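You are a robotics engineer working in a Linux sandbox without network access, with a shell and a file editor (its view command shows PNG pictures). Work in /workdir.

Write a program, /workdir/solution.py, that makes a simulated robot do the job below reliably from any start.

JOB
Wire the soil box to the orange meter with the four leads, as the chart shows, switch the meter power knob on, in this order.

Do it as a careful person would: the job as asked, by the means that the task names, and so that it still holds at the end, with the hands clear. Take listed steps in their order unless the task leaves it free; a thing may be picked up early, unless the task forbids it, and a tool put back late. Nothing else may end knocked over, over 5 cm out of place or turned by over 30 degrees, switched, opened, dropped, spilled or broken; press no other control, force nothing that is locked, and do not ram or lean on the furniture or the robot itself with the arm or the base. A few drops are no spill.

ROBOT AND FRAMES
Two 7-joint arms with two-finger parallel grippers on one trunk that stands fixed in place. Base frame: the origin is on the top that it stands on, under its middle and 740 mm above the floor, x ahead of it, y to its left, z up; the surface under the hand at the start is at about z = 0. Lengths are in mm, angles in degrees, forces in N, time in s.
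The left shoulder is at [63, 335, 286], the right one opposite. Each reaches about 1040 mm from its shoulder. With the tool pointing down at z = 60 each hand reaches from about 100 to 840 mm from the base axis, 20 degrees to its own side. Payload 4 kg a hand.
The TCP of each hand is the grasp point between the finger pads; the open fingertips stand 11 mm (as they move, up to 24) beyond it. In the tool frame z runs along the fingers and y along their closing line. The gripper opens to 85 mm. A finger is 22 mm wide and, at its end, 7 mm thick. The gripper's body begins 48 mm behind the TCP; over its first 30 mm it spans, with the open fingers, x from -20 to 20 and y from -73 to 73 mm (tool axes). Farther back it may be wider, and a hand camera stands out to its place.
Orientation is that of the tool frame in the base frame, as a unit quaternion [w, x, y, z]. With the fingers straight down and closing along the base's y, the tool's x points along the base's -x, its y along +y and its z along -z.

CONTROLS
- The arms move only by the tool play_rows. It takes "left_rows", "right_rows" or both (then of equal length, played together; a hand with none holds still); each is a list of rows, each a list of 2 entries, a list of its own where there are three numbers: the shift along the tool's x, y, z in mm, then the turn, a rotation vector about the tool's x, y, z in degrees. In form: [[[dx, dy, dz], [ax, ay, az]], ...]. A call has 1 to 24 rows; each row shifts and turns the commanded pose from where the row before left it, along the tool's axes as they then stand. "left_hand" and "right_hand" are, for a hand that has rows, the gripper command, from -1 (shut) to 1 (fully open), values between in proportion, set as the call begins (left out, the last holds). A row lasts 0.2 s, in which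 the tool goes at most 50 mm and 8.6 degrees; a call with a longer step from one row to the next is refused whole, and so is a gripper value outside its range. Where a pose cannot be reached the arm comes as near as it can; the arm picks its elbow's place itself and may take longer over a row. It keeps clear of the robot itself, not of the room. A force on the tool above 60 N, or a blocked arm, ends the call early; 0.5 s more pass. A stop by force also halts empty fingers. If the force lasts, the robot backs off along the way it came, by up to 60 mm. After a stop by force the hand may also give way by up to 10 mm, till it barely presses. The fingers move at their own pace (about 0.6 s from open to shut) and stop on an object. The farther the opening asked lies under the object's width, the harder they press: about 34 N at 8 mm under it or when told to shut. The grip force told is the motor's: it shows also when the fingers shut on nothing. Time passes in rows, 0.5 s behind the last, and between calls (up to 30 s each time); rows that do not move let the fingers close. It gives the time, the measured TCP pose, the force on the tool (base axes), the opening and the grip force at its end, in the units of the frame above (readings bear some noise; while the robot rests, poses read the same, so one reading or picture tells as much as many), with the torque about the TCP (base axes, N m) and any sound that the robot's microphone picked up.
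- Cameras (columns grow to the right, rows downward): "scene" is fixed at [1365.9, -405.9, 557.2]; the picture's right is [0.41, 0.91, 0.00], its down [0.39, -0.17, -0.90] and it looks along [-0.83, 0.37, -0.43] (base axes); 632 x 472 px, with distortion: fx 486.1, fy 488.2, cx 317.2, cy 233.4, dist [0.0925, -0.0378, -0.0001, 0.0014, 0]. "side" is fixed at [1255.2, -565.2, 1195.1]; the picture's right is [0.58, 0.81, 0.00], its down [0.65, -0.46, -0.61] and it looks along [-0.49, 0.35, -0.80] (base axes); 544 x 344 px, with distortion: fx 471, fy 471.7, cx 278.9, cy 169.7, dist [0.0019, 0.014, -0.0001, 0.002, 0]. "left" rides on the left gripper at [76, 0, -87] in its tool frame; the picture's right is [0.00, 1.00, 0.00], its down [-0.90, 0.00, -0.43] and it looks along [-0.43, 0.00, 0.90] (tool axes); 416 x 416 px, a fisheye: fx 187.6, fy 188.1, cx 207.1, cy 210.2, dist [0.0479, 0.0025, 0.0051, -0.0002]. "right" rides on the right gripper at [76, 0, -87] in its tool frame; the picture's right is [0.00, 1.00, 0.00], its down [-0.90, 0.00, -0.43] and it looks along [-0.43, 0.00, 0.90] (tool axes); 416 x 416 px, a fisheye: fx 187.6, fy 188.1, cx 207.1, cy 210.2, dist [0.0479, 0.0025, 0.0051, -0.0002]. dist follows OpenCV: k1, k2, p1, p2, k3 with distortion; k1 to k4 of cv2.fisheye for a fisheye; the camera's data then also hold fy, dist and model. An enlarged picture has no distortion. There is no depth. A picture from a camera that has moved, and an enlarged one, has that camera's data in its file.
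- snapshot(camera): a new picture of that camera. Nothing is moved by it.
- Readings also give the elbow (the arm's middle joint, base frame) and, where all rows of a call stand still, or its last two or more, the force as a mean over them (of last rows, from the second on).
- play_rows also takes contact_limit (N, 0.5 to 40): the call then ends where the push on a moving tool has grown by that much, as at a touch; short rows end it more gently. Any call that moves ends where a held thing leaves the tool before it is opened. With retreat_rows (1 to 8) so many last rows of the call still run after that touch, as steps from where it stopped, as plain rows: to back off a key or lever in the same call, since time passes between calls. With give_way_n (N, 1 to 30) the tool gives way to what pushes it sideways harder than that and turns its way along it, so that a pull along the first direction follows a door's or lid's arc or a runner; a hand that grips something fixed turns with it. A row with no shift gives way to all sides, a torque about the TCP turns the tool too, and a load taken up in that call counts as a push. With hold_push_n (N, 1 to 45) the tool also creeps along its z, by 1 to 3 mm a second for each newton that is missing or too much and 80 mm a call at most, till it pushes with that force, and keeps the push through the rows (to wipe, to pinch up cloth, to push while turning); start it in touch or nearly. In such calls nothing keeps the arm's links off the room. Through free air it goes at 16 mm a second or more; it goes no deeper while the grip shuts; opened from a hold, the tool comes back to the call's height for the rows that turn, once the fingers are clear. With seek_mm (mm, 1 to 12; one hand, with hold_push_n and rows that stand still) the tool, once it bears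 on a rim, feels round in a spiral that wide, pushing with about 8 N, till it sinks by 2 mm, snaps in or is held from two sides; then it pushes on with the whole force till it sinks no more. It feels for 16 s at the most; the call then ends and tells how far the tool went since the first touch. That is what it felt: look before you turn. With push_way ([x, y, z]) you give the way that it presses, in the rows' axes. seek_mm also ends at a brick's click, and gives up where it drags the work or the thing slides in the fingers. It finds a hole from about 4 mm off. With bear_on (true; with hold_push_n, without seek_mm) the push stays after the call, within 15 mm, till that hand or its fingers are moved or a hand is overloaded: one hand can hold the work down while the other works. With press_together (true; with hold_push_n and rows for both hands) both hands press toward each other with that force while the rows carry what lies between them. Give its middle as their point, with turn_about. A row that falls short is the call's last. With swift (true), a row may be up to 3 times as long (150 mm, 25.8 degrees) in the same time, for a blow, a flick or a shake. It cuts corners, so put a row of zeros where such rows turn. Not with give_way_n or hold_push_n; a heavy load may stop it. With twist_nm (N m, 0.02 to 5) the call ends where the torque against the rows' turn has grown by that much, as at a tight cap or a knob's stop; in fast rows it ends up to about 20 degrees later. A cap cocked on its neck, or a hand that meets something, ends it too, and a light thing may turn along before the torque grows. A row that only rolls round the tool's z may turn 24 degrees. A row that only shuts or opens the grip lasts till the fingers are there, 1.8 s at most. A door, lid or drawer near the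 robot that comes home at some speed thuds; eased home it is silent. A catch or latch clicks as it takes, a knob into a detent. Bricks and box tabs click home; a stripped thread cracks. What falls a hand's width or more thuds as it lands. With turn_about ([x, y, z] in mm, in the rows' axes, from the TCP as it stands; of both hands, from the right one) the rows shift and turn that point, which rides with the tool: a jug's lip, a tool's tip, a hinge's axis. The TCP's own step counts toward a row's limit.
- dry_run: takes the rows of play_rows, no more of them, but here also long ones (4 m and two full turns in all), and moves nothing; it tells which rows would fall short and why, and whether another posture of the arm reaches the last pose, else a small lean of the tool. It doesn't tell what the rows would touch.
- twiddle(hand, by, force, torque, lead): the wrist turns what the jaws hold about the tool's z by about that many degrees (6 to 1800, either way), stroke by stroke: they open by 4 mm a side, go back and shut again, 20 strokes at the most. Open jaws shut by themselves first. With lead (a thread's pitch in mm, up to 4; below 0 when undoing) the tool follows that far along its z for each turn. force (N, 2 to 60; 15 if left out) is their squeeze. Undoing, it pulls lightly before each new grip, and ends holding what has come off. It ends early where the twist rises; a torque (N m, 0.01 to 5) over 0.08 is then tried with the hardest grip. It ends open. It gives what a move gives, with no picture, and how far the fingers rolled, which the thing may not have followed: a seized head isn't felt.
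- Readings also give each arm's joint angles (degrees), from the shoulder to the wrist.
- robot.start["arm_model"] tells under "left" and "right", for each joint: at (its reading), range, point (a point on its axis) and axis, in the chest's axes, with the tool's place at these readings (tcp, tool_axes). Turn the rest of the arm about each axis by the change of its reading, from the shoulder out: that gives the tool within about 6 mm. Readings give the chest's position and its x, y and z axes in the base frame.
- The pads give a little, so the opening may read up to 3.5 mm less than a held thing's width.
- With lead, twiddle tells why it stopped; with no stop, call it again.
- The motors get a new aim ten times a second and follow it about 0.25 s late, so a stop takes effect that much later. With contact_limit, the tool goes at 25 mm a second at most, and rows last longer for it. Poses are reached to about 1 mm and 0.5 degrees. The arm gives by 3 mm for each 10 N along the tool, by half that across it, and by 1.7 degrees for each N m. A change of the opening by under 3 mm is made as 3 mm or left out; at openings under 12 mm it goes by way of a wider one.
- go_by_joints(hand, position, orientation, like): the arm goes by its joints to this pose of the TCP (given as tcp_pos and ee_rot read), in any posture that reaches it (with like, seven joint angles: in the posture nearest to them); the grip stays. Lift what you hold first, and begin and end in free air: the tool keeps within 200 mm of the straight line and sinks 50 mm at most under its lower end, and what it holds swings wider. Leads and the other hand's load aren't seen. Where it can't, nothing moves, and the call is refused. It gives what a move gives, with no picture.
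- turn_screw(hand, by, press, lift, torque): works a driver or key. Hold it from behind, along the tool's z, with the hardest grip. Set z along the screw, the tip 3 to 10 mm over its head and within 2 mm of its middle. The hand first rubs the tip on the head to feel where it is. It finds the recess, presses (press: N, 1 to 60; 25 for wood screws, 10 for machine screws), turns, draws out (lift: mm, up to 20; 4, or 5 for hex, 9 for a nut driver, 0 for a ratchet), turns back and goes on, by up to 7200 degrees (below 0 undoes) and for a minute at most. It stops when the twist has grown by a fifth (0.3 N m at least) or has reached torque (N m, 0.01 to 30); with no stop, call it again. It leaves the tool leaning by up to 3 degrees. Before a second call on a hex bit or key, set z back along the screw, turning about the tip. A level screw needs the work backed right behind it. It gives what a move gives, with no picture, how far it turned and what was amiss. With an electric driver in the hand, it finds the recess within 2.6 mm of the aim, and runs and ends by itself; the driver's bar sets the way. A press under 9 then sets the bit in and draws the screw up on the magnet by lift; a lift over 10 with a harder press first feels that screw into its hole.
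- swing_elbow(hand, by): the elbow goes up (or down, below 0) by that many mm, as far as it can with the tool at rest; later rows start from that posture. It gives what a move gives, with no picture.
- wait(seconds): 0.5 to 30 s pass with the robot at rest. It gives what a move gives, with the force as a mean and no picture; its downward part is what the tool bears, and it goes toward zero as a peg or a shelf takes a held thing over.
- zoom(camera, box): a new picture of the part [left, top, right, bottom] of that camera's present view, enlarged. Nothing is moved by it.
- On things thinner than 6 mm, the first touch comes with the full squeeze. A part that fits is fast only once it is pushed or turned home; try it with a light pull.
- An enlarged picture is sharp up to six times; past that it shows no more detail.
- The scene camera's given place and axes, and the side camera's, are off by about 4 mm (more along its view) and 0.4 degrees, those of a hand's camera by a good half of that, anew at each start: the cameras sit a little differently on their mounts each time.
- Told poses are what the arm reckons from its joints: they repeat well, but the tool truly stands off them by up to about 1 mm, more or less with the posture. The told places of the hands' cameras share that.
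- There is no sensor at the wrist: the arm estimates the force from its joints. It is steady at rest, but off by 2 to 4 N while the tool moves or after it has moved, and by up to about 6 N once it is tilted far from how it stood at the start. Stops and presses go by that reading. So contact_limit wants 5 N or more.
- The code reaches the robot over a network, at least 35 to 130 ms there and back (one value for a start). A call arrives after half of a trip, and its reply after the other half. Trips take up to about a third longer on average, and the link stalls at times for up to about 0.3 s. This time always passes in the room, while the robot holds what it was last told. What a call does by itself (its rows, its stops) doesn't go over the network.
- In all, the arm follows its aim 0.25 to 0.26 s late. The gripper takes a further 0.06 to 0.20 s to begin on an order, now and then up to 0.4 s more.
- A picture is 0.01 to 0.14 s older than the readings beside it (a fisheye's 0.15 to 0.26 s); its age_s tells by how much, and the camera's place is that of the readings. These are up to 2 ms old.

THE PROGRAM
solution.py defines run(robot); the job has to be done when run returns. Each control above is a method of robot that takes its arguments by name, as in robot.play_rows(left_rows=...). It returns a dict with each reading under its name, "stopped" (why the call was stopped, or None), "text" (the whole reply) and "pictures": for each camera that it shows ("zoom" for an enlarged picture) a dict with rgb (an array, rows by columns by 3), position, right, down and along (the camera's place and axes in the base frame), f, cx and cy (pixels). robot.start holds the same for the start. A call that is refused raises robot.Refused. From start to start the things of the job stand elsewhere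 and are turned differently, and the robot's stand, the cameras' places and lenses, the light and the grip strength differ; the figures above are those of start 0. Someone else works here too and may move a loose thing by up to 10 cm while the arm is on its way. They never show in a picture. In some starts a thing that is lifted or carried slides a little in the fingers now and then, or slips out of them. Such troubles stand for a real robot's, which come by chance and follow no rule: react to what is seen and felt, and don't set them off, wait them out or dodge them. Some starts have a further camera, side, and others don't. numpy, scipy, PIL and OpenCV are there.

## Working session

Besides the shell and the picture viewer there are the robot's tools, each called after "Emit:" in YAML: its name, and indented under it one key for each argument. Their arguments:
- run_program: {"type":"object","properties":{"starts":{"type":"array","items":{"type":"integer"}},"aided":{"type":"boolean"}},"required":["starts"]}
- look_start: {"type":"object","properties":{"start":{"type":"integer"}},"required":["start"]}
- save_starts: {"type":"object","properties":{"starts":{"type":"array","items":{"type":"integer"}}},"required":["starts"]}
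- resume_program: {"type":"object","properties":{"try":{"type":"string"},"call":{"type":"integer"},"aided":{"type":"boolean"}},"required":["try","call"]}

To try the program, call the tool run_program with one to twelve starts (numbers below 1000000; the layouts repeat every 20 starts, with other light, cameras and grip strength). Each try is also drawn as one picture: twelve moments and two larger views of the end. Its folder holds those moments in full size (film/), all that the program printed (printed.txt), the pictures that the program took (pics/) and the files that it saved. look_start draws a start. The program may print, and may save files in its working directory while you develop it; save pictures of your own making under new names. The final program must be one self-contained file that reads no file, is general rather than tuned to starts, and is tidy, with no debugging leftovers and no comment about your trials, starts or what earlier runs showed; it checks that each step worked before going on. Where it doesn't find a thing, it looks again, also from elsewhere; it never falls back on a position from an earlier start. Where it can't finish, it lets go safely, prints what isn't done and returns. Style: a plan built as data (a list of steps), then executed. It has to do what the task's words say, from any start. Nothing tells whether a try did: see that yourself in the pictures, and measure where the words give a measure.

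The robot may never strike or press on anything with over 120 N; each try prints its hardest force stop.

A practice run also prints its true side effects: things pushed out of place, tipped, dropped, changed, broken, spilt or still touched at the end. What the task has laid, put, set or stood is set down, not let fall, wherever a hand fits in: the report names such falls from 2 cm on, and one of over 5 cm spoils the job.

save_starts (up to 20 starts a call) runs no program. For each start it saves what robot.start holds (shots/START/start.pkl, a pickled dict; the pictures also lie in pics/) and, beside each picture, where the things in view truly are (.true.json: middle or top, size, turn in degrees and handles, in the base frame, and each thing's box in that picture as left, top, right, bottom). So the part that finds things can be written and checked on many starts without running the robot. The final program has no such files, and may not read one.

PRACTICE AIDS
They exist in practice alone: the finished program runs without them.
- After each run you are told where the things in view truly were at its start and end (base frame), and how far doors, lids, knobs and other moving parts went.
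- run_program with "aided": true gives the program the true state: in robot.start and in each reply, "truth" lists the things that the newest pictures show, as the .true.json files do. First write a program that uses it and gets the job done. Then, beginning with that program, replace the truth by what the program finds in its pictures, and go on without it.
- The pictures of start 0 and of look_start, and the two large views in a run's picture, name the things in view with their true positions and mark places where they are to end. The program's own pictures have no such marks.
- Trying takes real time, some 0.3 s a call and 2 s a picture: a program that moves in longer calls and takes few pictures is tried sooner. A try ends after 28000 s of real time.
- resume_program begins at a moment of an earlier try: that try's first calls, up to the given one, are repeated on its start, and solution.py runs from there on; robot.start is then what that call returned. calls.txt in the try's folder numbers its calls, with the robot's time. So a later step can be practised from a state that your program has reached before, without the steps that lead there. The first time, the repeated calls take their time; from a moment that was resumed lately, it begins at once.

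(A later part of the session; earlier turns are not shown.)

Emit:
run_program:
  starts: [0,3,5,9,13,16]
  aided: true

```text
start 0: the program ran to its end; ended at 653 s after 602 calls; force stops 0; side effects: none; picture: runs/018_start0/film.png
truly, at the start (base frame, mm): red lead middle [310.0, -225.0, 6.0]; red plug middle [473.0, -235.0, 10.0], turned -86.0 degrees; red plug middle [471.0, -195.0, 10.0], turned -87.0 degrees; yellow lead middle [826.0, -221.0, 6.0]; yellow plug middle [662.0, -226.0, 10.0], turned 85.0 degrees; yellow plug middle [666.0, -186.0, 10.0], turned 85.0 degrees; green lead middle [314.0, -305.0, 6.0]; green plug middle [478.0, -315.0, 10.0], turned -86.0 degrees; green plug middle [476.0, -275.0, 10.0], turned -87.0 degrees; blue lead middle [819.0, -300.0, 6.0]; blue plug middle [655.0, -306.0, 10.0], turned 85.0 degrees; blue plug middle [658.0, -266.0, 10.0], turned 85.0 degrees; meter power knob middle [470.0, -78.0, 97.0], turned to 0.0 degrees (shut 0.0, open 120.0); resistivity meter middle [410.0, -65.0, 44.0], turned 0.0 degrees; wiring chart middle [559.0, 196.0, 133.0], turned 0.0 degrees; left lead tray middle [342.0, -263.0, 4.0], turned 3.0 degrees
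truly, at the end (base frame, mm): red lead middle [473.0, -287.0, 18.0]; red plug middle [608.0, -141.0, 40.0], turned -2.0 degrees; red plug middle [335.0, -143.0, 40.0], turned 0.0 degrees; yellow lead middle [572.0, -246.0, 19.0]; yellow plug middle [435.0, -144.0, 40.0], turned 0.0 degrees; yellow plug middle [678.0, -143.0, 40.0], turned -2.0 degrees; green lead middle [612.0, -291.0, 17.0]; green plug middle [748.0, -144.0, 40.0], turned -2.0 degrees; green plug middle [485.0, -142.0, 40.0], turned 0.0 degrees; blue lead middle [599.0, -250.0, 23.0]; blue plug middle [385.0, -142.0, 40.0], turned 1.0 degrees; blue plug middle [817.0, -147.0, 40.0], turned -2.0 degrees; meter power knob middle [470.0, -78.0, 97.0], turned to 120.0 degrees (shut 0.0, open 120.0); soil box middle [714.0, -89.0, 35.0], turned -1.0 degrees; resistivity meter middle [410.0, -65.0, 44.0], turned 0.0 degrees; left lead tray middle [342.0, -265.0, 4.0], turned 3.0 degrees
truly, parts that move: meter power knob turns from 0 (shut) to 120 (open) degrees: 0 at the start, 0 to 120 on the way, 120 at the end
[60] Trying again: DROP red meter 0.7
[257] Trying again: DROP blue soil box 0.5
[426] Trying again: DROP blue meter 0.1
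[508] Trying again: DROP green soil box 0.6
end 652.8 real 1282

start 3: the program ran to its end; ended at 205 s after 164 calls; force stops 0; side effects: none; picture: runs/018_start3/film.png
truly, at the start (base frame, mm): red lead middle [306.0, -198.0, 6.0]; red plug middle [469.0, -214.0, 10.0], turned -89.0 degrees; red plug middle [469.0, -175.0, 10.0], turned -89.0 degrees; yellow lead middle [809.0, -196.0, 6.0]; yellow plug middle [647.0, -224.0, 10.0], turned 93.0 degrees; yellow plug middle [645.0, -184.0, 10.0], turned 93.0 degrees; green lead middle [308.0, -278.0, 6.0]; green plug middle [471.0, -294.0, 10.0], turned -89.0 degrees; green plug middle [470.0, -255.0, 10.0], turned -89.0 degrees; blue lead middle [812.0, -276.0, 6.0]; blue plug middle [651.0, -304.0, 10.0], turned 93.0 degrees; blue plug middle [649.0, -264.0, 10.0], turned 93.0 degrees; meter power knob middle [470.0, -78.0, 97.0], turned to 0.0 degrees (shut 0.0, open 120.0); wiring chart middle [549.0, 208.0, 133.0], turned -1.0 degrees; resistivity meter middle [410.0, -65.0, 44.0], turned 0.0 degrees; left lead tray middle [337.0, -237.0, 4.0], turned 1.0 degrees
truly, at the end (base frame, mm): red lead middle [279.0, -243.0, 6.0]; red plug middle [438.0, -245.0, 10.0], turned -78.0 degrees; red plug middle [437.0, -213.0, 10.0], turned -69.0 degrees; yellow lead middle [809.0, -196.0, 6.0]; yellow plug middle [647.0, -224.0, 10.0], turned 93.0 degrees; yellow plug middle [645.0, -184.0, 10.0], turned 93.0 degrees; green lead middle [297.0, -286.0, 6.0]; green plug middle [460.0, -301.0, 10.0], turned -89.0 degrees; green plug middle [460.0, -261.0, 10.0], turned -86.0 degrees; blue lead middle [812.0, -276.0, 6.0]; blue plug middle [651.0, -304.0, 10.0], turned 93.0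 degrees; blue plug middle [649.0, -264.0, 10.0], turned 93.0 degrees; meter power knob middle [470.0, -78.0, 97.0], turned to 0.0 degrees (shut 0.0, open 120.0); left lead tray middle [325.0, -243.0, 4.0], turned 1.0 degrees; resistivity meter middle [410.0, -65.0, 44.0], turned 0.0 degrees; wiring chart middle [549.0, 208.0, 133.0], turned -1.0 degrees
truly, parts that move: meter power knob turns from 0 (shut) to 120 (open) degrees: 0 at the start, 0 to 0 on the way, 0 at the end
[60] Trying again: DROP red meter 0.7
[91] Trying again: the fingers don't get round the red plug
[108] Trying again: there is no room for the hand at the plug
[126] Trying again: there is no room for the hand at the plug
[160] Trying again: the fingers don't get round the red plug
[194] Trying again: the red plug sits badly in the hand
[204] Stopped: the red lead isn't in the meter
[204] Not done: plug the red lead into the meter; plug the yellow lead into the soil box; plug the red lead into the
end 205.1 real 280

start 5: the program ran to its end; ended at 643 s after 563 calls; force stops 0; side effects: none; picture: runs/018_start5/film.png
truly, at the start (base frame, mm): red lead middle [308.0, -221.0, 6.0]; red plug middle [472.0, -226.0, 10.0], turned -85.0 degrees; red plug middle [469.0, -187.0, 10.0], turned -85.0 degrees; yellow lead middle [817.0, -225.0, 6.0]; yellow plug middle [653.0, -231.0, 10.0], turned 85.0 degrees; yellow plug middle [656.0, -191.0, 10.0], turned 85.0 degrees; green lead middle [315.0, -300.0, 6.0]; green plug middle [479.0, -306.0, 10.0], turned -85.0 degrees; green plug middle [475.0, -266.0, 10.0], turned -85.0 degrees; blue lead middle [810.0, -304.0, 6.0]; blue plug middle [646.0, -311.0, 10.0], turned 85.0 degrees; blue plug middle [649.0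, -271.0, 10.0], turned 85.0 degrees; meter power knob middle [470.0, -78.0, 97.0], turned to 0.0 degrees (shut 0.0, open 120.0); wiring chart middle [552.0, 197.0, 133.0], turned 1.0 degrees; resistivity meter middle [410.0, -65.0, 44.0], turned 0.0 degrees; left lead tray middle [341.0, -258.0, 4.0], turned 5.0 degrees
truly, at the end (base frame, mm): red lead middle [473.0, -269.0, 20.0]; red plug middle [335.0, -142.0, 40.0], turned 0.0 degrees; red plug middle [606.0, -138.0, 40.0], turned 0.0 degrees; yellow lead middle [571.0, -248.0, 19.0]; yellow plug middle [435.0, -143.0, 40.0], turned 0.0 degrees; yellow plug middle [676.0, -139.0, 40.0], turned 0.0 degrees; green lead middle [614.0, -287.0, 15.0]; green plug middle [746.0, -137.0, 40.0], turned 0.0 degrees; green plug middle [485.0, -142.0, 40.0], turned 0.0 degrees; blue lead middle [600.0, -246.0, 21.0]; blue plug middle [385.0, -142.0, 40.0], turned 1.0 degrees; blue plug middle [815.0, -136.0, 40.0], turned 0.0 degrees; meter power knob middle [470.0, -78.0, 97.0], turned to 120.0 degrees (shut 0.0, open 120.0); wiring chart middle [552.0, 197.0, 133.0], turned 1.0 degrees; soil box middle [710.0, -82.0, 35.0], turned 1.0 degrees; resistivity meter middle [410.0, -65.0, 44.0], turned 0.0 degrees
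truly, parts that move: meter power knob turns from 0 (shut) to 120 (open) degrees: 0 at the start, 0 to 120 on the way, 120 at the end
[60] Trying again: DROP red meter 0.7
[85] Trying again: the red plug sits badly in the hand
[111] Trying again: the fingers don't get round the red plug
[262] Trying again: DROP red soil box 0.8
end 642.5 real 1263

start 9: the program ran to its end; ended at 270 s after 238 calls; force stops 0; side effects: none; picture: runs/018_start9/film.png
truly, at the start (base frame, mm): red lead middle [300.0, -218.0, 6.0]; red plug middle [463.0, -218.0, 10.0], turned -83.0 degrees; red plug middle [459.0, -178.0, 10.0], turned -83.0 degrees; yellow lead middle [811.0, -212.0, 6.0]; yellow plug middle [649.0, -233.0, 10.0], turned 90.0 degrees; yellow plug middle [648.0, -193.0, 10.0], turned 90.0 degrees; green lead middle [309.0, -297.0, 6.0]; green plug middle [473.0, -297.0, 10.0], turned -83.0 degrees; green plug middle [468.0, -257.0, 10.0], turned -83.0 degrees; blue lead middle [811.0, -292.0, 6.0]; blue plug middle [649.0, -313.0, 10.0], turned 90.0 degrees; blue plug middle [649.0, -273.0, 10.0], turned 90.0 degrees; meter power knob middle [470.0, -78.0, 97.0], turned to 0.0 degrees (shut 0.0, open 120.0); wiring chart middle [531.0, 205.0, 133.0], turned 0.0 degrees; resistivity meter middle [410.0, -65.0, 44.0], turned 0.0 degrees; left lead tray middle [334.0, -254.0, 4.0], turned 7.0 degrees
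truly, at the end (base frame, mm): red lead middle [270.0, -229.0, 12.0]; red plug middle [335.0, -143.0, 40.0], turned 0.0 degrees; red plug middle [431.0, -147.0, 7.0], turned -68.0 degrees; yellow lead middle [790.0, -236.0, 12.0]; yellow plug middle [639.0, -231.0, 10.0], turned 77.0 degrees; yellow plug middle [675.0, -140.0, 40.0], turned 0.0 degrees; green lead middle [310.0, -302.0, 6.0]; green plug middle [473.0, -297.0, 10.0], turned -83.0 degrees; green plug middle [468.0, -258.0, 10.0], turned -83.0 degrees; blue lead middle [811.0, -293.0, 6.0]; blue plug middle [649.0, -312.0, 10.0], turned 90.0 degrees; blue plug middle [649.0, -272.0, 10.0], turned 90.0 degrees; meter power knob middle [470.0, -78.0, 97.0], turned to 0.0 degrees (shut 0.0, open 120.0); resistivity meter middle [410.0, -65.0, 44.0], turned 0.0 degrees; soil box middle [710.0, -85.0, 35.0], turned 0.0 degrees; wiring chart middle [531.0, 205.0, 133.0], turned 0.0 degrees
truly, parts that move: meter power knob turns from 0 (shut) to 120 (open) degrees: 0 at the start, 0 to 0 on the way, 0 at the end
[61] Trying again: DROP red meter 1.0
[72] Trying again: there is no room for the hand at the plug
[83] Trying again: there is no room for the hand at the plug
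[208] Trying again: there is no room for the hand at the plug
[220] Trying again: there is no room for the hand at the plug
[231] Trying again: there is no room for the hand at the plug
[243] Trying again: there is no room for the hand at the plug
[254] Trying again: there is no room for the hand at the plug
[266] Trying again: there is no room for the hand at the plug
[268] Stopped: the red lead isn't in the soil box
[268] Not done: plug the red lead into the soil box; plug the blue lead into the soil box; plug the green lead into 
end 269.8 real 443

start 13: the program ran to its end; ended at 654 s after 572 calls; force stops 0; side effects: none; picture: runs/018_start13/film.png
truly, at the start (base frame, mm): red lead middle [317.0, -199.0, 6.0]; red plug middle [478.0, -227.0, 10.0], turned -93.0 degrees; red plug middle [480.0, -187.0, 10.0], turned -93.0 degrees; yellow lead middle [820.0, -203.0, 6.0]; yellow plug middle [658.0, -228.0, 10.0], turned 92.0 degrees; yellow plug middle [657.0, -188.0, 10.0], turned 92.0 degrees; green lead middle [312.0, -279.0, 6.0]; green plug middle [474.0, -307.0, 10.0], turned -93.0 degrees; green plug middle [476.0, -267.0, 10.0], turned -93.0 degrees; blue lead middle [822.0, -282.0, 6.0]; blue plug middle [660.0, -308.0, 10.0], turned 92.0 degrees; blue plug middle [659.0, -267.0, 10.0], turned 92.0 degrees; meter power knob middle [470.0, -78.0, 97.0], turned to 0.0 degrees (shut 0.0, open 120.0); wiring chart middle [583.0, 206.0, 133.0], turned -1.0 degrees; left lead tray middle [344.0, -241.0, 4.0], turned -3.0 degrees; resistivity meter middle [410.0, -65.0, 44.0], turned 0.0 degrees
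truly, at the end (base frame, mm): red lead middle [477.0, -285.0, 16.0]; red plug middle [606.0, -140.0, 40.0], turned 0.0 degrees; red plug middle [335.0, -142.0, 40.0], turned 0.0 degrees; yellow lead middle [553.0, -284.0, 16.0]; yellow plug middle [435.0, -142.0, 40.0], turned 0.0 degrees; yellow plug middle [676.0, -140.0, 40.0], turned 0.0 degrees; green lead middle [617.0, -288.0, 16.0]; green plug middle [746.0, -141.0, 40.0], turned 0.0 degrees; green plug middle [485.0, -142.0, 40.0], turned 0.0 degrees; blue lead middle [599.0, -248.0, 21.0]; blue plug middle [385.0, -142.0, 40.0], turned 1.0 degrees; blue plug middle [815.0, -141.0, 40.0], turned -1.0 degrees; meter power knob middle [470.0, -78.0, 97.0], turned to 120.0 degrees (shut 0.0, open 120.0); wiring chart middle [583.0, 206.0, 133.0], turned -1.0 degrees; soil box middle [711.0, -86.0, 35.0], turned 0.0 degrees; resistivity meter middle [410.0, -65.0, 44.0], turned 0.0 degrees
truly, parts that move: meter power knob turns from 0 (shut) to 120 (open) degrees: 0 at the start, 0 to 120 on the way, 120 at the end
[234] Trying again: DROP blue soil box 0.5
[330] Trying again: DROP green meter 0.8
[474] Trying again: DROP green soil box 1.0
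[567] Trying again: DROP yellow meter 1.0
end 653.5 real 1368

start 16: the program ran to its end; ended at 601 s after 541 calls; force stops 0; side effects: none; picture: runs/018_start16/film.png
truly, at the start (base frame, mm): red lead middle [295.0, -193.0, 6.0]; red plug middle [458.0, -211.0, 10.0], turned -89.0 degrees; red plug middle [457.0, -171.0, 10.0], turned -90.0 degrees; yellow lead middle [813.0, -208.0, 6.0]; yellow plug middle [650.0, -226.0, 10.0], turned 89.0 degrees; yellow plug middle [651.0, -186.0, 10.0], turned 89.0 degrees; green lead middle [295.0, -273.0, 6.0]; green plug middle [458.0, -291.0, 10.0], turned -89.0 degrees; green plug middle [458.0, -251.0, 10.0], turned -90.0 degrees; blue lead middle [812.0, -288.0, 6.0]; blue plug middle [649.0, -306.0, 10.0], turned 89.0 degrees; blue plug middle [650.0, -266.0, 10.0], turned 89.0 degrees; meter power knob middle [470.0, -78.0, 97.0], turned to 0.0 degrees (shut 0.0, open 120.0); left lead tray middle [325.0, -233.0, 4.0], turned 0.0 degrees; resistivity meter middle [410.0, -65.0, 44.0], turned 0.0 degrees; wiring chart middle [571.0, 207.0, 133.0], turned -4.0 degrees
truly, at the end (base frame, mm): red lead middle [476.0, -285.0, 15.0]; red plug middle [605.0, -140.0, 40.0], turned 0.0 degrees; red plug middle [335.0, -143.0, 40.0], turned 0.0 degrees; yellow lead middle [570.0, -250.0, 21.0]; yellow plug middle [435.0, -143.0, 40.0], turned 1.0 degrees; yellow plug middle [675.0, -141.0, 40.0], turned 0.0 degrees; green lead middle [619.0, -286.0, 16.0]; green plug middle [745.0, -140.0, 40.0], turned 0.0 degrees; green plug middle [485.0, -142.0, 40.0], turned 0.0 degrees; blue lead middle [598.0, -248.0, 20.0]; blue plug middle [385.0, -142.0, 40.0], turned 1.0 degrees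; blue plug middle [815.0, -140.0, 40.0], turned -1.0 degrees; meter power knob middle [470.0, -78.0, 97.0], turned to 120.0 degrees (shut 0.0, open 120.0); soil box middle [710.0, -86.0, 35.0], turned 0.0 degrees; resistivity meter middle [410.0, -65.0, 44.0], turned 0.0 degrees; right lead tray middle [783.0, -247.0, 4.0], turned -1.0 degrees
truly, parts that move: meter power knob turns from 0 (shut) to 120 (open) degrees: 0 at the start, 0 to 120 on the way, 120 at the end
[229] Trying again: DROP blue soil box 0.4
[318] Trying again: DROP green meter 0.7
[518] Trying again: DROP yellow meter 1.0
end 601.3 real 1170
```

```bash
cd /workdir && ls && cat build.sh && wc -l src/* && diff -r src src_v17 && echo same
```

```text
L.sh
build.sh
dv.py
e1.py
ed.py
geo.py
k2.py
kin.py
lg.sh
lib0.py
lib1.py
main.py
mm.py
mont.py
pics
pv.py
runs
shots
solution.py
src
src_v14
src_v17
st1.py
st2.py
start0
t1.py
t2.py
#!/bin/bash
cd /workdir; cat src/a_head.py src/b_vis.py src/c_job.py > main.py
if [ "$1" = final ]; then cp main.py solution.py; else cat main.py src/z_dbg.py > solution.py; fi
python3 -c "import ast;ast.parse(open('/workdir/solution.py').read())"; wc -l main.py
  151 src/a_head.py
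  329 src/b_vis.py
  582 src/c_job.py
   65 src/z_dbg.py
   20 src/z_res.py
   16 src/z_str.py
 1163 total
diff -r src/a_head.py src_v17/a_head.py
61d60
< AIMS = [(0, 0), (-3, 0), (3, 0), (0, 3), (0, -3), (-3, 3), (3, -3), (3, 3), (-3, -3)]     # aside and up, in turn
diff -r src/c_job.py src_v17/c_job.py
332c332
<         turned, match = fit_plug([view.moved(level, place)], colour, held, (3, 2, 0.01, 0.01, 6))
---
>         turned, match = fit_plug([view.moved(level, place)], colour, held, (3, 2, 0.01, 1, 6))
336c336
<             held, match = fit_plug([view.moved(level, place)], colour, held, (3, 2, 0.01, 0.01, 0.01))
---
>             held, match = fit_plug([view.moved(level, place)], colour, held, (3, 2, 0.01, 1, 0.01))
454c454
<         for aside, up in AIMS:
---
>         for aside, up in ((0, 0), (0, 3), (0, -3), (3, 0), (-3, 0)):
456c456
<             arm.reach(*self.aim(held, socket + aside * heading(instrument.yaw) + up * UP, instrument, 2), within=0.7)
---
>             arm.reach(*self.aim(held, socket + aside * heading(instrument.yaw) + up * UP, instrument, 2), within=1.0)
Only in src: z_str.py
```

```bash
cd /workdir && cat src/a_head.py src/b_vis.py
```

```text
"""Wire the soil box to the meter as the chart shows, then switch the meter on.

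The right hand finds everything with its camera, carries the plugs and turns the knob.
The left hand backs up each instrument while a plug is pushed home.
Lengths are in mm, angles in degrees, places in the robot's base frame.
"""
import copy
import itertools
from contextlib import suppress
from dataclasses import dataclass, field
from functools import partial

import cv2
import numpy as np
from scipy import ndimage
from scipy.optimize import least_squares
from scipy.spatial.transform import Rotation

# Hue of each lead, and how far from it a pixel may lie.
HUES = {"red": (0, 13), "yellow": (60, 24), "green": (135, 35), "blue": (222, 28)}

# The order of the plugs. A finished lead springs out in a wide bow across the trays, so the
# leads whose bows would lie over other plugs are finished last.
ORDER = [("red", "meter"), ("yellow", "soil box"), ("red", "soil box"), ("blue", "soil box"),
         ("green", "meter"), ("blue", "meter"), ("green", "soil box"), ("yellow", "meter")]

# A plug, along its axis from the middle of its body: cable sleeve, body, pin.
SLEEVE_END, BODY_END, BODY_FRONT, PIN_TIP = -24.0, -14.0, 14.0, 27.0
BODY_RADIUS = 5.8
LYING_Z = 9.5                       # height of a plug's axis on its tray

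SOCKET_Z = 40.0
RING_INNER, RING_OUTER = 4.5, 7.5   # the white ring round a socket
KNOB_PLACE = (60.0, 52.0)           # on the meter: along its front, and behind it
KNOB_BASE_Z, KNOB_TOP_Z = 96.0, 109.0
KNOB_OFF, KNOB_ON = 150.0, 30.0     # where the pointer stands, from the meter's front edge

GOOD_MATCH = 0.68                   # overlap of a plug's outline with its colour
CRISP_RING = 0.25

# The hand: where the shut fingertips end, and its half sizes (x, y) at several z of the tool.
FINGERTIP = 24.0
HAND_Z, HAND_X, HAND_Y = (-78, -58, -41, -20, -5, 24), (22, 20, 20, 20, 12, 11), (60, 57, 49, 39, 30, 17)
GRIP_PITCH = 6.0                    # keeps the knuckles off the front that a plug goes into
GRIP_BEHIND = 3.0                   # the pads' middle lies this far behind the body's
GRIP_DEPTH = 19.4                   # from the TCP down to a plug that was taken off a floor
FINGER_EDGE = 14.0                  # how far the fingers stand out ahead of the TCP, along a held plug
PLUG_OPENING, SLEEVE_OPENING = 20.0, 7.5
WRIST_TO_TCP, ARM_LENGTH = 310.0, 722.0             # the latter from the shoulder to the wrist
YAW_RANGE = (-25.0, 290.0)          # of the right tool, with the elbow turned inward
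ELBOW_INWARD = [50, 28, 57, 110, -42, 50, -80]

# Where things are looked for, and the poses (TCP, yaw, pitch) to look from.
WORK_LOW, WORK_HIGH = np.array([180.0, -400.0]), np.array([940.0, 0.0])
CHART_VIEWS = [((560, -230, 260), 90, 55), ((620, -200, 300), 90, 50), ((500, -200, 300), 80, 50)]
BENCH_VIEWS = [((560, -270, 200), 90, 30), ((470, -290, 230), 90, 22), ((660, -290, 230), 90, 22)]

TOUCH = 6.0                         # N, ends a guarded move
FEELING_PUSH, ENTERING_PUSH, HARDEST_PUSH = 8.0, 16.0, 48.0         # N, on a plug
ENTERED = 3.5                       # a pin that gets this deep has found its socket
AIMS = [(0, 0), (-3, 0), (3, 0), (0, 3), (0, -3), (-3, 3), (3, -3), (3, 3), (-3, -3)]     # aside and up, in turn
TRIES = 6

UP = np.array([0.0, 0.0, 1.0])


class Trouble(Exception):
    """A step did not work."""


# ---------------------------------------------------------------- geometry

def heading(yaw, pitch=0.0):
    yaw, pitch = np.radians([yaw, pitch])
    return np.array([np.cos(yaw) * np.cos(pitch), np.sin(yaw) * np.cos(pitch), np.sin(pitch)])


def wrap(angle, middle=0.0):
    return (angle - middle + 180.0) % 360.0 - 180.0 + middle


def ramp(value, low, high):
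    return np.clip((value - low) / (high - low), 0.0, 1.0)


def tool_axes(yaw, pitch=0.0, roll=0.0):
    """Fingers down, a held plug pointing along yaw and the camera behind it.

    Pitch leans the wrist back from the plug's tip, roll leans it to the tip's right.
    """
    turn = Rotation.from_euler("ZXY", [yaw, roll, -pitch], degrees=True)
    return turn.as_matrix() @ np.diag([-1.0, 1.0, -1.0])


def corners(middle, half):
    signs = np.array([[i, j, k] for i in (-1, 1) for j in (-1, 1) for k in (-1, 1)])
    return np.asarray(middle) + signs * half


def level_grid(low, high, z, step):
    """Points of a level rectangle, rows along y and columns along x."""
    x, y = np.meshgrid(np.arange(low[0], high[0], step), np.arange(low[1], high[1], step))
    return np.stack([x, y, np.full_like(x, z)], axis=-1)


@dataclass
class Plug:
    """Where a plug's middle is and which way its pin points."""
    place: np.ndarray
    yaw: float
    pitch: float = 0.0

    @property
    def axis(self):
        return heading(self.yaw, self.pitch)


@dataclass
class Instrument:
    """A case with four sockets in its front; place is the middle of their row."""
    name: str
    spacing: float
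    size: tuple                     # width, depth behind the sockets, height
    place: np.ndarray = None
    yaw: float = 0.0
    wiring: dict = field(default_factory=dict)     # colour -> socket, from the left
    seated: set = field(default_factory=set)       # colours that are plugged in

    @property
    def inward(self):
        return heading(self.yaw + 90)

    def offset(self, colour):
        return (self.wiring[colour] - 1.5) * self.spacing

    def socket(self, colour):
        return self.place + self.offset(colour) * heading(self.yaw)

    def home(self, colour):
        return Plug(self.socket(colour) - BODY_FRONT * self.inward, self.yaw + 90)

    def surface(self):
        """Points on the case's top and front, and on the plugs in it."""
        width, depth, height = self.size
        across = np.linspace(-width / 2, width / 2, 40)
        local = [(x, y, height) for x in across for y in np.linspace(0, depth, 15)]
        local += [(x, 0, z) for x in across for z in np.linspace(0, height, 12)]
        local += [(self.offset(colour) + x, -y, SOCKET_Z + 6)
                  for colour in self.seated for x in (-5, 5) for y in range(0, 40, 6)]
        return self.place - SOCKET_Z * UP + np.array(local) @ [heading(self.yaw), self.inward, UP]


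# ---------------------------------------------------------------- pictures

class View:
    """A picture of the hand camera, corrected for its mount (shift, turn) and colour cast."""

    def __init__(self, picture, mount=(0.0,) * 6, white=1.0):
        self.picture, self.white = picture, white
        axes = np.array([picture["right"], picture["down"], picture["along"]]).T
        self.eye = picture["position"] + axes @ mount[:3]
        self.axes = axes @ Rotation.from_rotvec(mount[3:], degrees=True).as_matrix()
        self.focus = np.array([picture["f"], picture.get("fy", picture["f"])])
        self.centre = np.array([picture["cx"], picture["cy"]])
        self.layers = {}

    def moved(self, turn, origin):
        """The same picture in a frame that is turned about origin."""
        view = copy.copy(self)
        view.eye, view.axes = turn @ (self.eye - origin), turn @ self.axes
        return view

    def pixels(self, points):
        local = (np.asarray(points) - self.eye) @ self.axes
        side, depth = local[..., :2], local[..., 2:]
        if self.picture.get("model") != "fisheye":
            return self.centre + self.focus * side / np.maximum(depth, 1e-3)
        radius = np.linalg.norm(side, axis=-1, keepdims=True) + 1e-9
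        angle = np.arctan2(radius, depth)
        bend = np.polyval([*self.picture["dist"][::-1], 1.0], angle ** 2)
        return self.centre + self.focus * side / radius * angle * bend

    def rays(self, pixels):
        """Directions of pixels of an enlarged picture."""
        flat = (pixels - self.centre) / self.focus
        rays = flat @ self.axes[:, :2].T + self.axes[:, 2]
        return rays / np.linalg.norm(rays, axis=-1, keepdims=True)

    def layer(self, name):
        """How much each pixel, from 0 to 1, has a lead's colour, is "white" or is "grey"."""
        if not self.layers:
            rgb = (self.picture["rgb"] / 255.0 / self.white).astype(np.float32)
            hsv = cv2.cvtColor(cv2.GaussianBlur(rgb, (0, 0), 0.6), cv2.COLOR_RGB2HSV)
            hue, saturation, value = np.moveaxis(hsv, -1, 0)
            vivid = ramp(saturation, 0.2, 0.42) * ramp(saturation * value, 0.025, 0.07)
            for colour, (middle, spread) in HUES.items():
                self.layers[colour] = vivid * ramp(spread - np.abs(wrap(hue - middle)), 0, 4)
            self.layers["lead"] = np.max(list(self.layers.values()), axis=0)
            self.layers["white"] = value * (1 - ramp(saturation, 0.25, 0.5))
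            self.layers["grey"] = 1 - saturation
        return self.layers[name]

    def read(self, name, points):
        """A layer at points of the room; nan outside the picture."""
        pixels = self.pixels(points)
        return ndimage.map_coordinates(self.layer(name), [pixels[..., 1], pixels[..., 0]],
                                       order=1, cval=np.nan)


def read(views, name, points):
    """A layer at points of the room, each from the last of the views that shows it."""
    values = np.zeros(np.shape(points)[:-1], np.float32)
    for view in views:
        seen = view.read(name, points)
        values = np.where(np.isnan(seen), values, seen)
    return values


def colour_cast(picture):
    """The colour of the bright, nearly grey things in a picture."""
    rgb = picture["rgb"].reshape(-1, 3).astype(float)
    value = rgb.max(axis=1)
    grey = (rgb.min(axis=1) > 0.7 * value) & (value >= np.percentile(value[value < 250], 85))
    cast = np.median(rgb[grey], axis=0) if grey.any() else np.ones(3)
    return cast / cast.mean()


def read_chart(view):
    """Socket numbers by colour for the chart's upper row (meter) and lower row (soil box).

    Each line ends in two dots, and the dots stand in two evenly spaced rows.
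    """
    dots = []
    for colour in HUES:
        paint = view.layer(colour)
        dotness = ndimage.gaussian_filter(paint, 2.5) - ndimage.gaussian_filter(paint, 7.0)
        peaks = np.argwhere((dotness > 0.22) & (dotness == ndimage.maximum_filter(dotness, 25)))
        scored = [(dotness[tuple(peak)], view.rays(peak[::-1])) for peak in peaks]
        dots.append([(score, ray / ray[1]) for score, ray in sorted(scored, key=lambda dot: -dot[0])[:7]])
    rows = []
    for row in itertools.product(*dots):
        scores, places = map(np.array, zip(*row))
        order = np.argsort(places[:, 0])
        steps = np.diff(places[order], axis=0)
        pace = steps.mean(axis=0)
        if pace[0] > 3 * abs(pace[2]) + 0.04 and np.abs(steps - pace).max() < 0.15 * pace[0]:
            rows.append((scores.mean(), places.mean(axis=0), pace[0], dict(zip(HUES, np.argsort(order).tolist()))))
    rows.sort(key=lambda row: -row[0])
    for (_, first, pace, one), (score, second, _, other) in itertools.product(rows[:1], rows[1:]):
        aside, _, above = (first - second) / pace
        if score > 0.45 and abs(aside) < 1 and 0.6 < abs(above) < 2.5:
            return (one, other) if above > 0 else (other, one)
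    return None


def circle(yaw, radius, count):
    """A circle in the front of an instrument that is turned by yaw."""
    angle = np.linspace(0, 2 * np.pi, count, endpoint=False)[:, None]
    return radius * (np.cos(angle) * heading(yaw) + np.sin(angle) * UP)


def ring_likeness(views, places, yaw):
    """About 1 where a white ring with a darker middle stands on a dark front, else about 0."""
    def around(radius, count):
        return np.sort(read(views, "white", places[..., None, :] + circle(yaw, radius, count)))
    ring, panel, hole = around(6.0, 8)[..., 2], around(10.0, 8)[..., 5], around(1.5, 3)[..., 0]
    return ramp((ring - np.maximum(panel, 0.8 * hole)) / (ring + 0.05), 0.1, 0.4)


def seated_likeness(views, colour, places, yaw):
    """About 1 where a plug of that colour sticks out of a socket."""
    def mean(across, depths):
        spots = [a * heading(yaw) - d * heading(yaw + 90) for a in across for d in depths]
        return read(views, colour, places[..., None, :] + np.array(spots)).mean(axis=-1)
    return np.maximum(mean((-4, 4), (3, 14, 26)) - mean((-11, 11), (8, 22)) - mean((0,), (-13,)), 0)


def centre_ring(views, guess, yaw, reach):
    """The middle of the ring near guess, in the plane of the front, and how crisp it shows."""
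    def crispness(places):
        def around(radius):
            return read(views, "white", places[..., None, :] + circle(yaw, radius, 24))
        edges = [(around(radius + step), around(radius - step))
                 for radius, side in ((RING_INNER, 1), (RING_OUTER, -1)) for step in (0.6 * side, 1.2 * side)]
        return sum(np.maximum((light - dark) / (light + dark + 0.1), 0).mean(axis=-1) for light, dark in edges) / 2

    place = guess
    for step, span in ((0.5, reach), (0.1, 0.5)):
        shifts = np.arange(-span, span + step / 2, step)
        places = (place + shifts[:, None, None] * heading(yaw) + shifts[None, :, None] * UP).reshape(-1, 3)
        scores = crispness(places)
        place = places[scores.argmax()]
    return place, scores.max()


def on_level(eye, point, z):
    """Where the line of sight through a point meets the height z."""
    return eye + (point - eye) * (z - eye[2]) / (point[2] - eye[2])


def spot_instrument(views, instrument, low, high):
    """Rough place and yaw of an instrument whose sockets lie in a rectangle, or None."""
    step, colours = 1.5, list(instrument.wiring)
    grid = level_grid(low, high, SOCKET_Z, step)
    best, found = 2.3, None
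    for facing in instrument.yaw + np.array([0, -25, 25]):
        rings = ring_likeness(views, grid, facing)
        maps = [seated_likeness(views, colour, grid, facing) if colour in instrument.seated else rings
                for colour in colours]
        maps = [ndimage.gaussian_filter(ndimage.maximum_filter(m, 3), 1.0) for m in maps]
        for yaw in facing + np.arange(-13, 13.5, 1.0):
            shifts = [-instrument.offset(colour) * heading(yaw)[1::-1] / step for colour in colours]
            total = sum(ndimage.shift(m, np.round(shift), order=0) for m, shift in zip(maps, shifts))
            if total.max() > best:
                best, found = total.max(), (grid.reshape(-1, 3)[total.argmax()], yaw)
        if best > 3.3:
            break
    return found


def measure_instrument(view, instrument):
    """Refine an instrument's place and yaw from its rings and plugs; gives whether they showed.

    A plug that is seen to have come out is no longer counted as seated.
    """
    found, empty = {}, set()
    for colour in instrument.wiring:
        if colour in instrument.seated:
            plug, match = fit_plug([view], colour, instrument.home(colour), (5, 5, 0.01, 0.3, 0.01))
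            if match > GOOD_MATCH:
                found[colour] = plug.place + BODY_FRONT * plug.axis
                continue
        ring, crisp = centre_ring([view], instrument.socket(colour), instrument.yaw, 5.0)
        bare = view.read("lead", ring + circle(instrument.yaw, RING_INNER, 12)).max() < 0.3
        if crisp > CRISP_RING and bare:
            found[colour] = on_level(view.eye, ring, SOCKET_Z)
            empty.add(colour)
    if len(found) < 3:
        return False

    def misses(pose):
        return np.array([socket[:2] - pose[:2] - instrument.offset(colour) * heading(pose[2])[:2]
                         for colour, socket in found.items()])
    weights = np.array([[1.0 if colour in empty else 0.4] for colour in found])
    pose = least_squares(lambda pose: (weights * misses(pose)).ravel(), [*instrument.place[:2], instrument.yaw],
                         loss="soft_l1", f_scale=0.5).x
    if np.sum(np.linalg.norm(misses(pose), axis=1) < 3.0) < 3:
        return False
    instrument.place, instrument.yaw = np.array([*pose[:2], SOCKET_Z]), pose[2]
    instrument.seated -= empty | {colour for colour, miss in zip(found, misses(pose))
                                  if miss @ instrument.inward[:2] < -5.0}
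    return True


def measure_knob(view, guess):
    """The knob's middle, at its top, and the direction of its white pointer; or None."""
    grid = level_grid(guess[:2] - 28, guess[:2] + 28, KNOB_BASE_Z, 0.4)
    patches, count = ndimage.label(ndimage.binary_closing(view.read("grey", grid) > 0.62, iterations=3))
    if not count:
        return None
    knob = ndimage.binary_fill_holes(patches == np.bincount(patches[patches > 0]).argmax())
    knob = ndimage.binary_opening(knob, iterations=6)
    if not 450 < knob.sum() * 0.4 ** 2 < 1100:
        return None
    middle = np.array([*grid[knob].mean(axis=0)[:2], KNOB_TOP_Z])
    angles = np.arange(360)
    spokes = np.array([np.outer(np.arange(5, 13), heading(angle)) for angle in angles])
    light = ndimage.gaussian_filter1d(view.read("white", middle + spokes).mean(axis=1), 4, mode="wrap")
    if light.max() < 2 * np.median(light):
        return None
    return middle, float(light.argmax())


def spot_plugs(views, colour, low, high, known=()):
    """Things in a rectangle that look like a lying plug of that colour and aren't a known one."""
    step = 1.5
    grid = level_grid(low, high, LYING_Z, step)
    paint = read(views, colour, grid)
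    for plug in known:
        paint[outside_plug(views[0].eye, grid.reshape(-1, 3), plug).reshape(paint.shape) < 6] = 0
    x, y = np.meshgrid(*[np.arange(-24, 25) * step] * 2)
    yaws, scores = np.arange(0, 360, 10), []
    for yaw in yaws:
        cos, sin, _ = heading(yaw)
        along, across = x * cos + y * sin, np.abs(y * cos - x * sin)
        parts = [(1.0, (np.abs(along) < BODY_FRONT) & (across < 5.5)),
                 (0.25, (along > -34) & (along < BODY_END) & (across < 2.5)),
                 (-0.7, (np.abs(along) < BODY_FRONT) & (across > 9.5) & (across < 13)),
                 (-0.4, (along > 19) & (along < 27) & (across < 5)),
                 (-0.2, (along > -34) & (along < -24) & (across > 6) & (across < 10))]
        kernel = sum(weight * part / part.sum() for weight, part in parts)
        scores.append(cv2.filter2D(paint, -1, kernel, borderType=cv2.BORDER_CONSTANT))
    best, which = np.max(scores, axis=0), np.argmax(scores, axis=0)
    plugs = []
    while best.max() > 0.7 and len(plugs) < 4:
        at = np.unravel_index(best.argmax(), best.shape)
        plugs.append(Plug(grid[at], float(yaws[which[at]])))
        near = grid - plugs[-1].place
        best[(np.abs(near @ plugs[-1].axis) < 45) & (np.abs(near @ heading(plugs[-1].yaw + 90)) < 11)] = 0
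    return plugs


def outside_plug(eye, points, plug):
    """How far the line of sight through each point passes outside a plug's coloured part."""
    axis, start = plug.axis, eye - plug.place
    rays = (points - eye) / np.linalg.norm(points - eye, axis=1, keepdims=True)
    lengthwise = rays @ axis
    crosswise = rays - lengthwise[:, None] * axis
    spread = np.linalg.norm(crosswise, axis=1) + 1e-9
    along = start @ axis - lengthwise * (crosswise @ start) / spread ** 2
    across = np.abs(crosswise @ np.cross(start, axis)) / spread

    def outside(radius, rear, front):
        overhang = np.abs(lengthwise) / spread * np.sqrt(np.maximum(radius ** 2 - across ** 2, 0))
        return np.maximum(across - radius, (np.maximum(rear - along, along - front) - overhang) * spread)
    sleeve = np.interp(along, [SLEEVE_END, BODY_END], [2.8, 4.4])
    return np.minimum(outside(BODY_RADIUS, BODY_END, BODY_FRONT), outside(sleeve, SLEEVE_END, BODY_END))


def fit_plug(views, colour, guess, doubt):
    """Fit a plug's outline to enlarged pictures; doubt is that of the guess's x, y, z, yaw, pitch.

    Gives the plug, and how well the colour matches its outline (1 at best).
    """
    start = np.array([*guess.place, guess.yaw, guess.pitch])
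    doubt, change, match = np.array(doubt, float), np.zeros(5), 0.0

    def plug_at(change):
        pose = start + change * doubt
        return Plug(pose[:3], pose[3], pose[4])

    for softness, margin in ((1.2, 8.0), (0.4, 3.0)):
        plug, samples = plug_at(change), []
        across = heading(plug.yaw + 90)
        along, aside = np.meshgrid(np.arange(-22, 30, 0.7), np.arange(-16, 16, 0.7))
        points = plug.place + along.reshape(-1, 1) * plug.axis + aside.reshape(-1, 1) * across
        for view in views:
            paint, any_lead = view.read(colour, points), view.read("lead", points)
            used = (outside_plug(view.eye, points, plug) < margin) & (any_lead - paint < 0.3)
            samples.append((view.eye, points[used], paint[used]))
        seen = np.concatenate([paint for _, _, paint in samples])
        if len(seen) < 500 * len(views):
            return guess, 0.0

        def drawn(change):
            gaps = [outside_plug(eye, spots, plug_at(change)) for eye, spots, _ in samples]
            return 0.5 - 0.5 * np.tanh(np.concatenate(gaps) / (2 * softness))

        change = least_squares(lambda c: np.concatenate([drawn(c) - seen, c]), change, max_nfev=20).x
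        match = np.minimum(drawn(change), seen).sum() / np.maximum(drawn(change), seen).sum()
    return plug_at(change), match


def cables_around(views, plug):
    """Where cables pass near a plug, as seen from above: (along, across) of their points."""
    along, across = np.meshgrid(np.arange(-62.0, 62.0), np.arange(-21.0, 21.1))
    points = plug.place + along[..., None] * heading(plug.yaw) + across[..., None] * heading(plug.yaw + 90)
    taken = np.zeros(along.shape, bool)
    for height in range(-6, 40, 5):
        shown = []
        for view in views:
            raised = (points + height * UP).reshape(-1, 3)
            shown.append((view.read("lead", raised) > 0.5) & (outside_plug(view.eye, raised, plug) > 1.5))
        taken |= np.all(shown, axis=0).reshape(along.shape)
    return along[taken], np.abs(across[taken])


def fit_mount(sightings):
    """The camera mount with which the sightings (view, place) of each lying plug agree best."""
    def misses(mount):
        result = [mount / [3, 3, 3, 0.3, 0.3, 0.3]]
        for group in sightings:
            places = []
            for view, place in group:
                true = View(view.picture, mount)
                places.append(on_level(true.eye, true.eye + true.axes @ ((place - view.eye) @ view.axes), LYING_Z))
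            result.append((places - np.mean(places, axis=0))[:, :2].ravel() / 0.5)
        return np.concatenate(result)
    return least_squares(misses, np.zeros(6), loss="soft_l1").x
```

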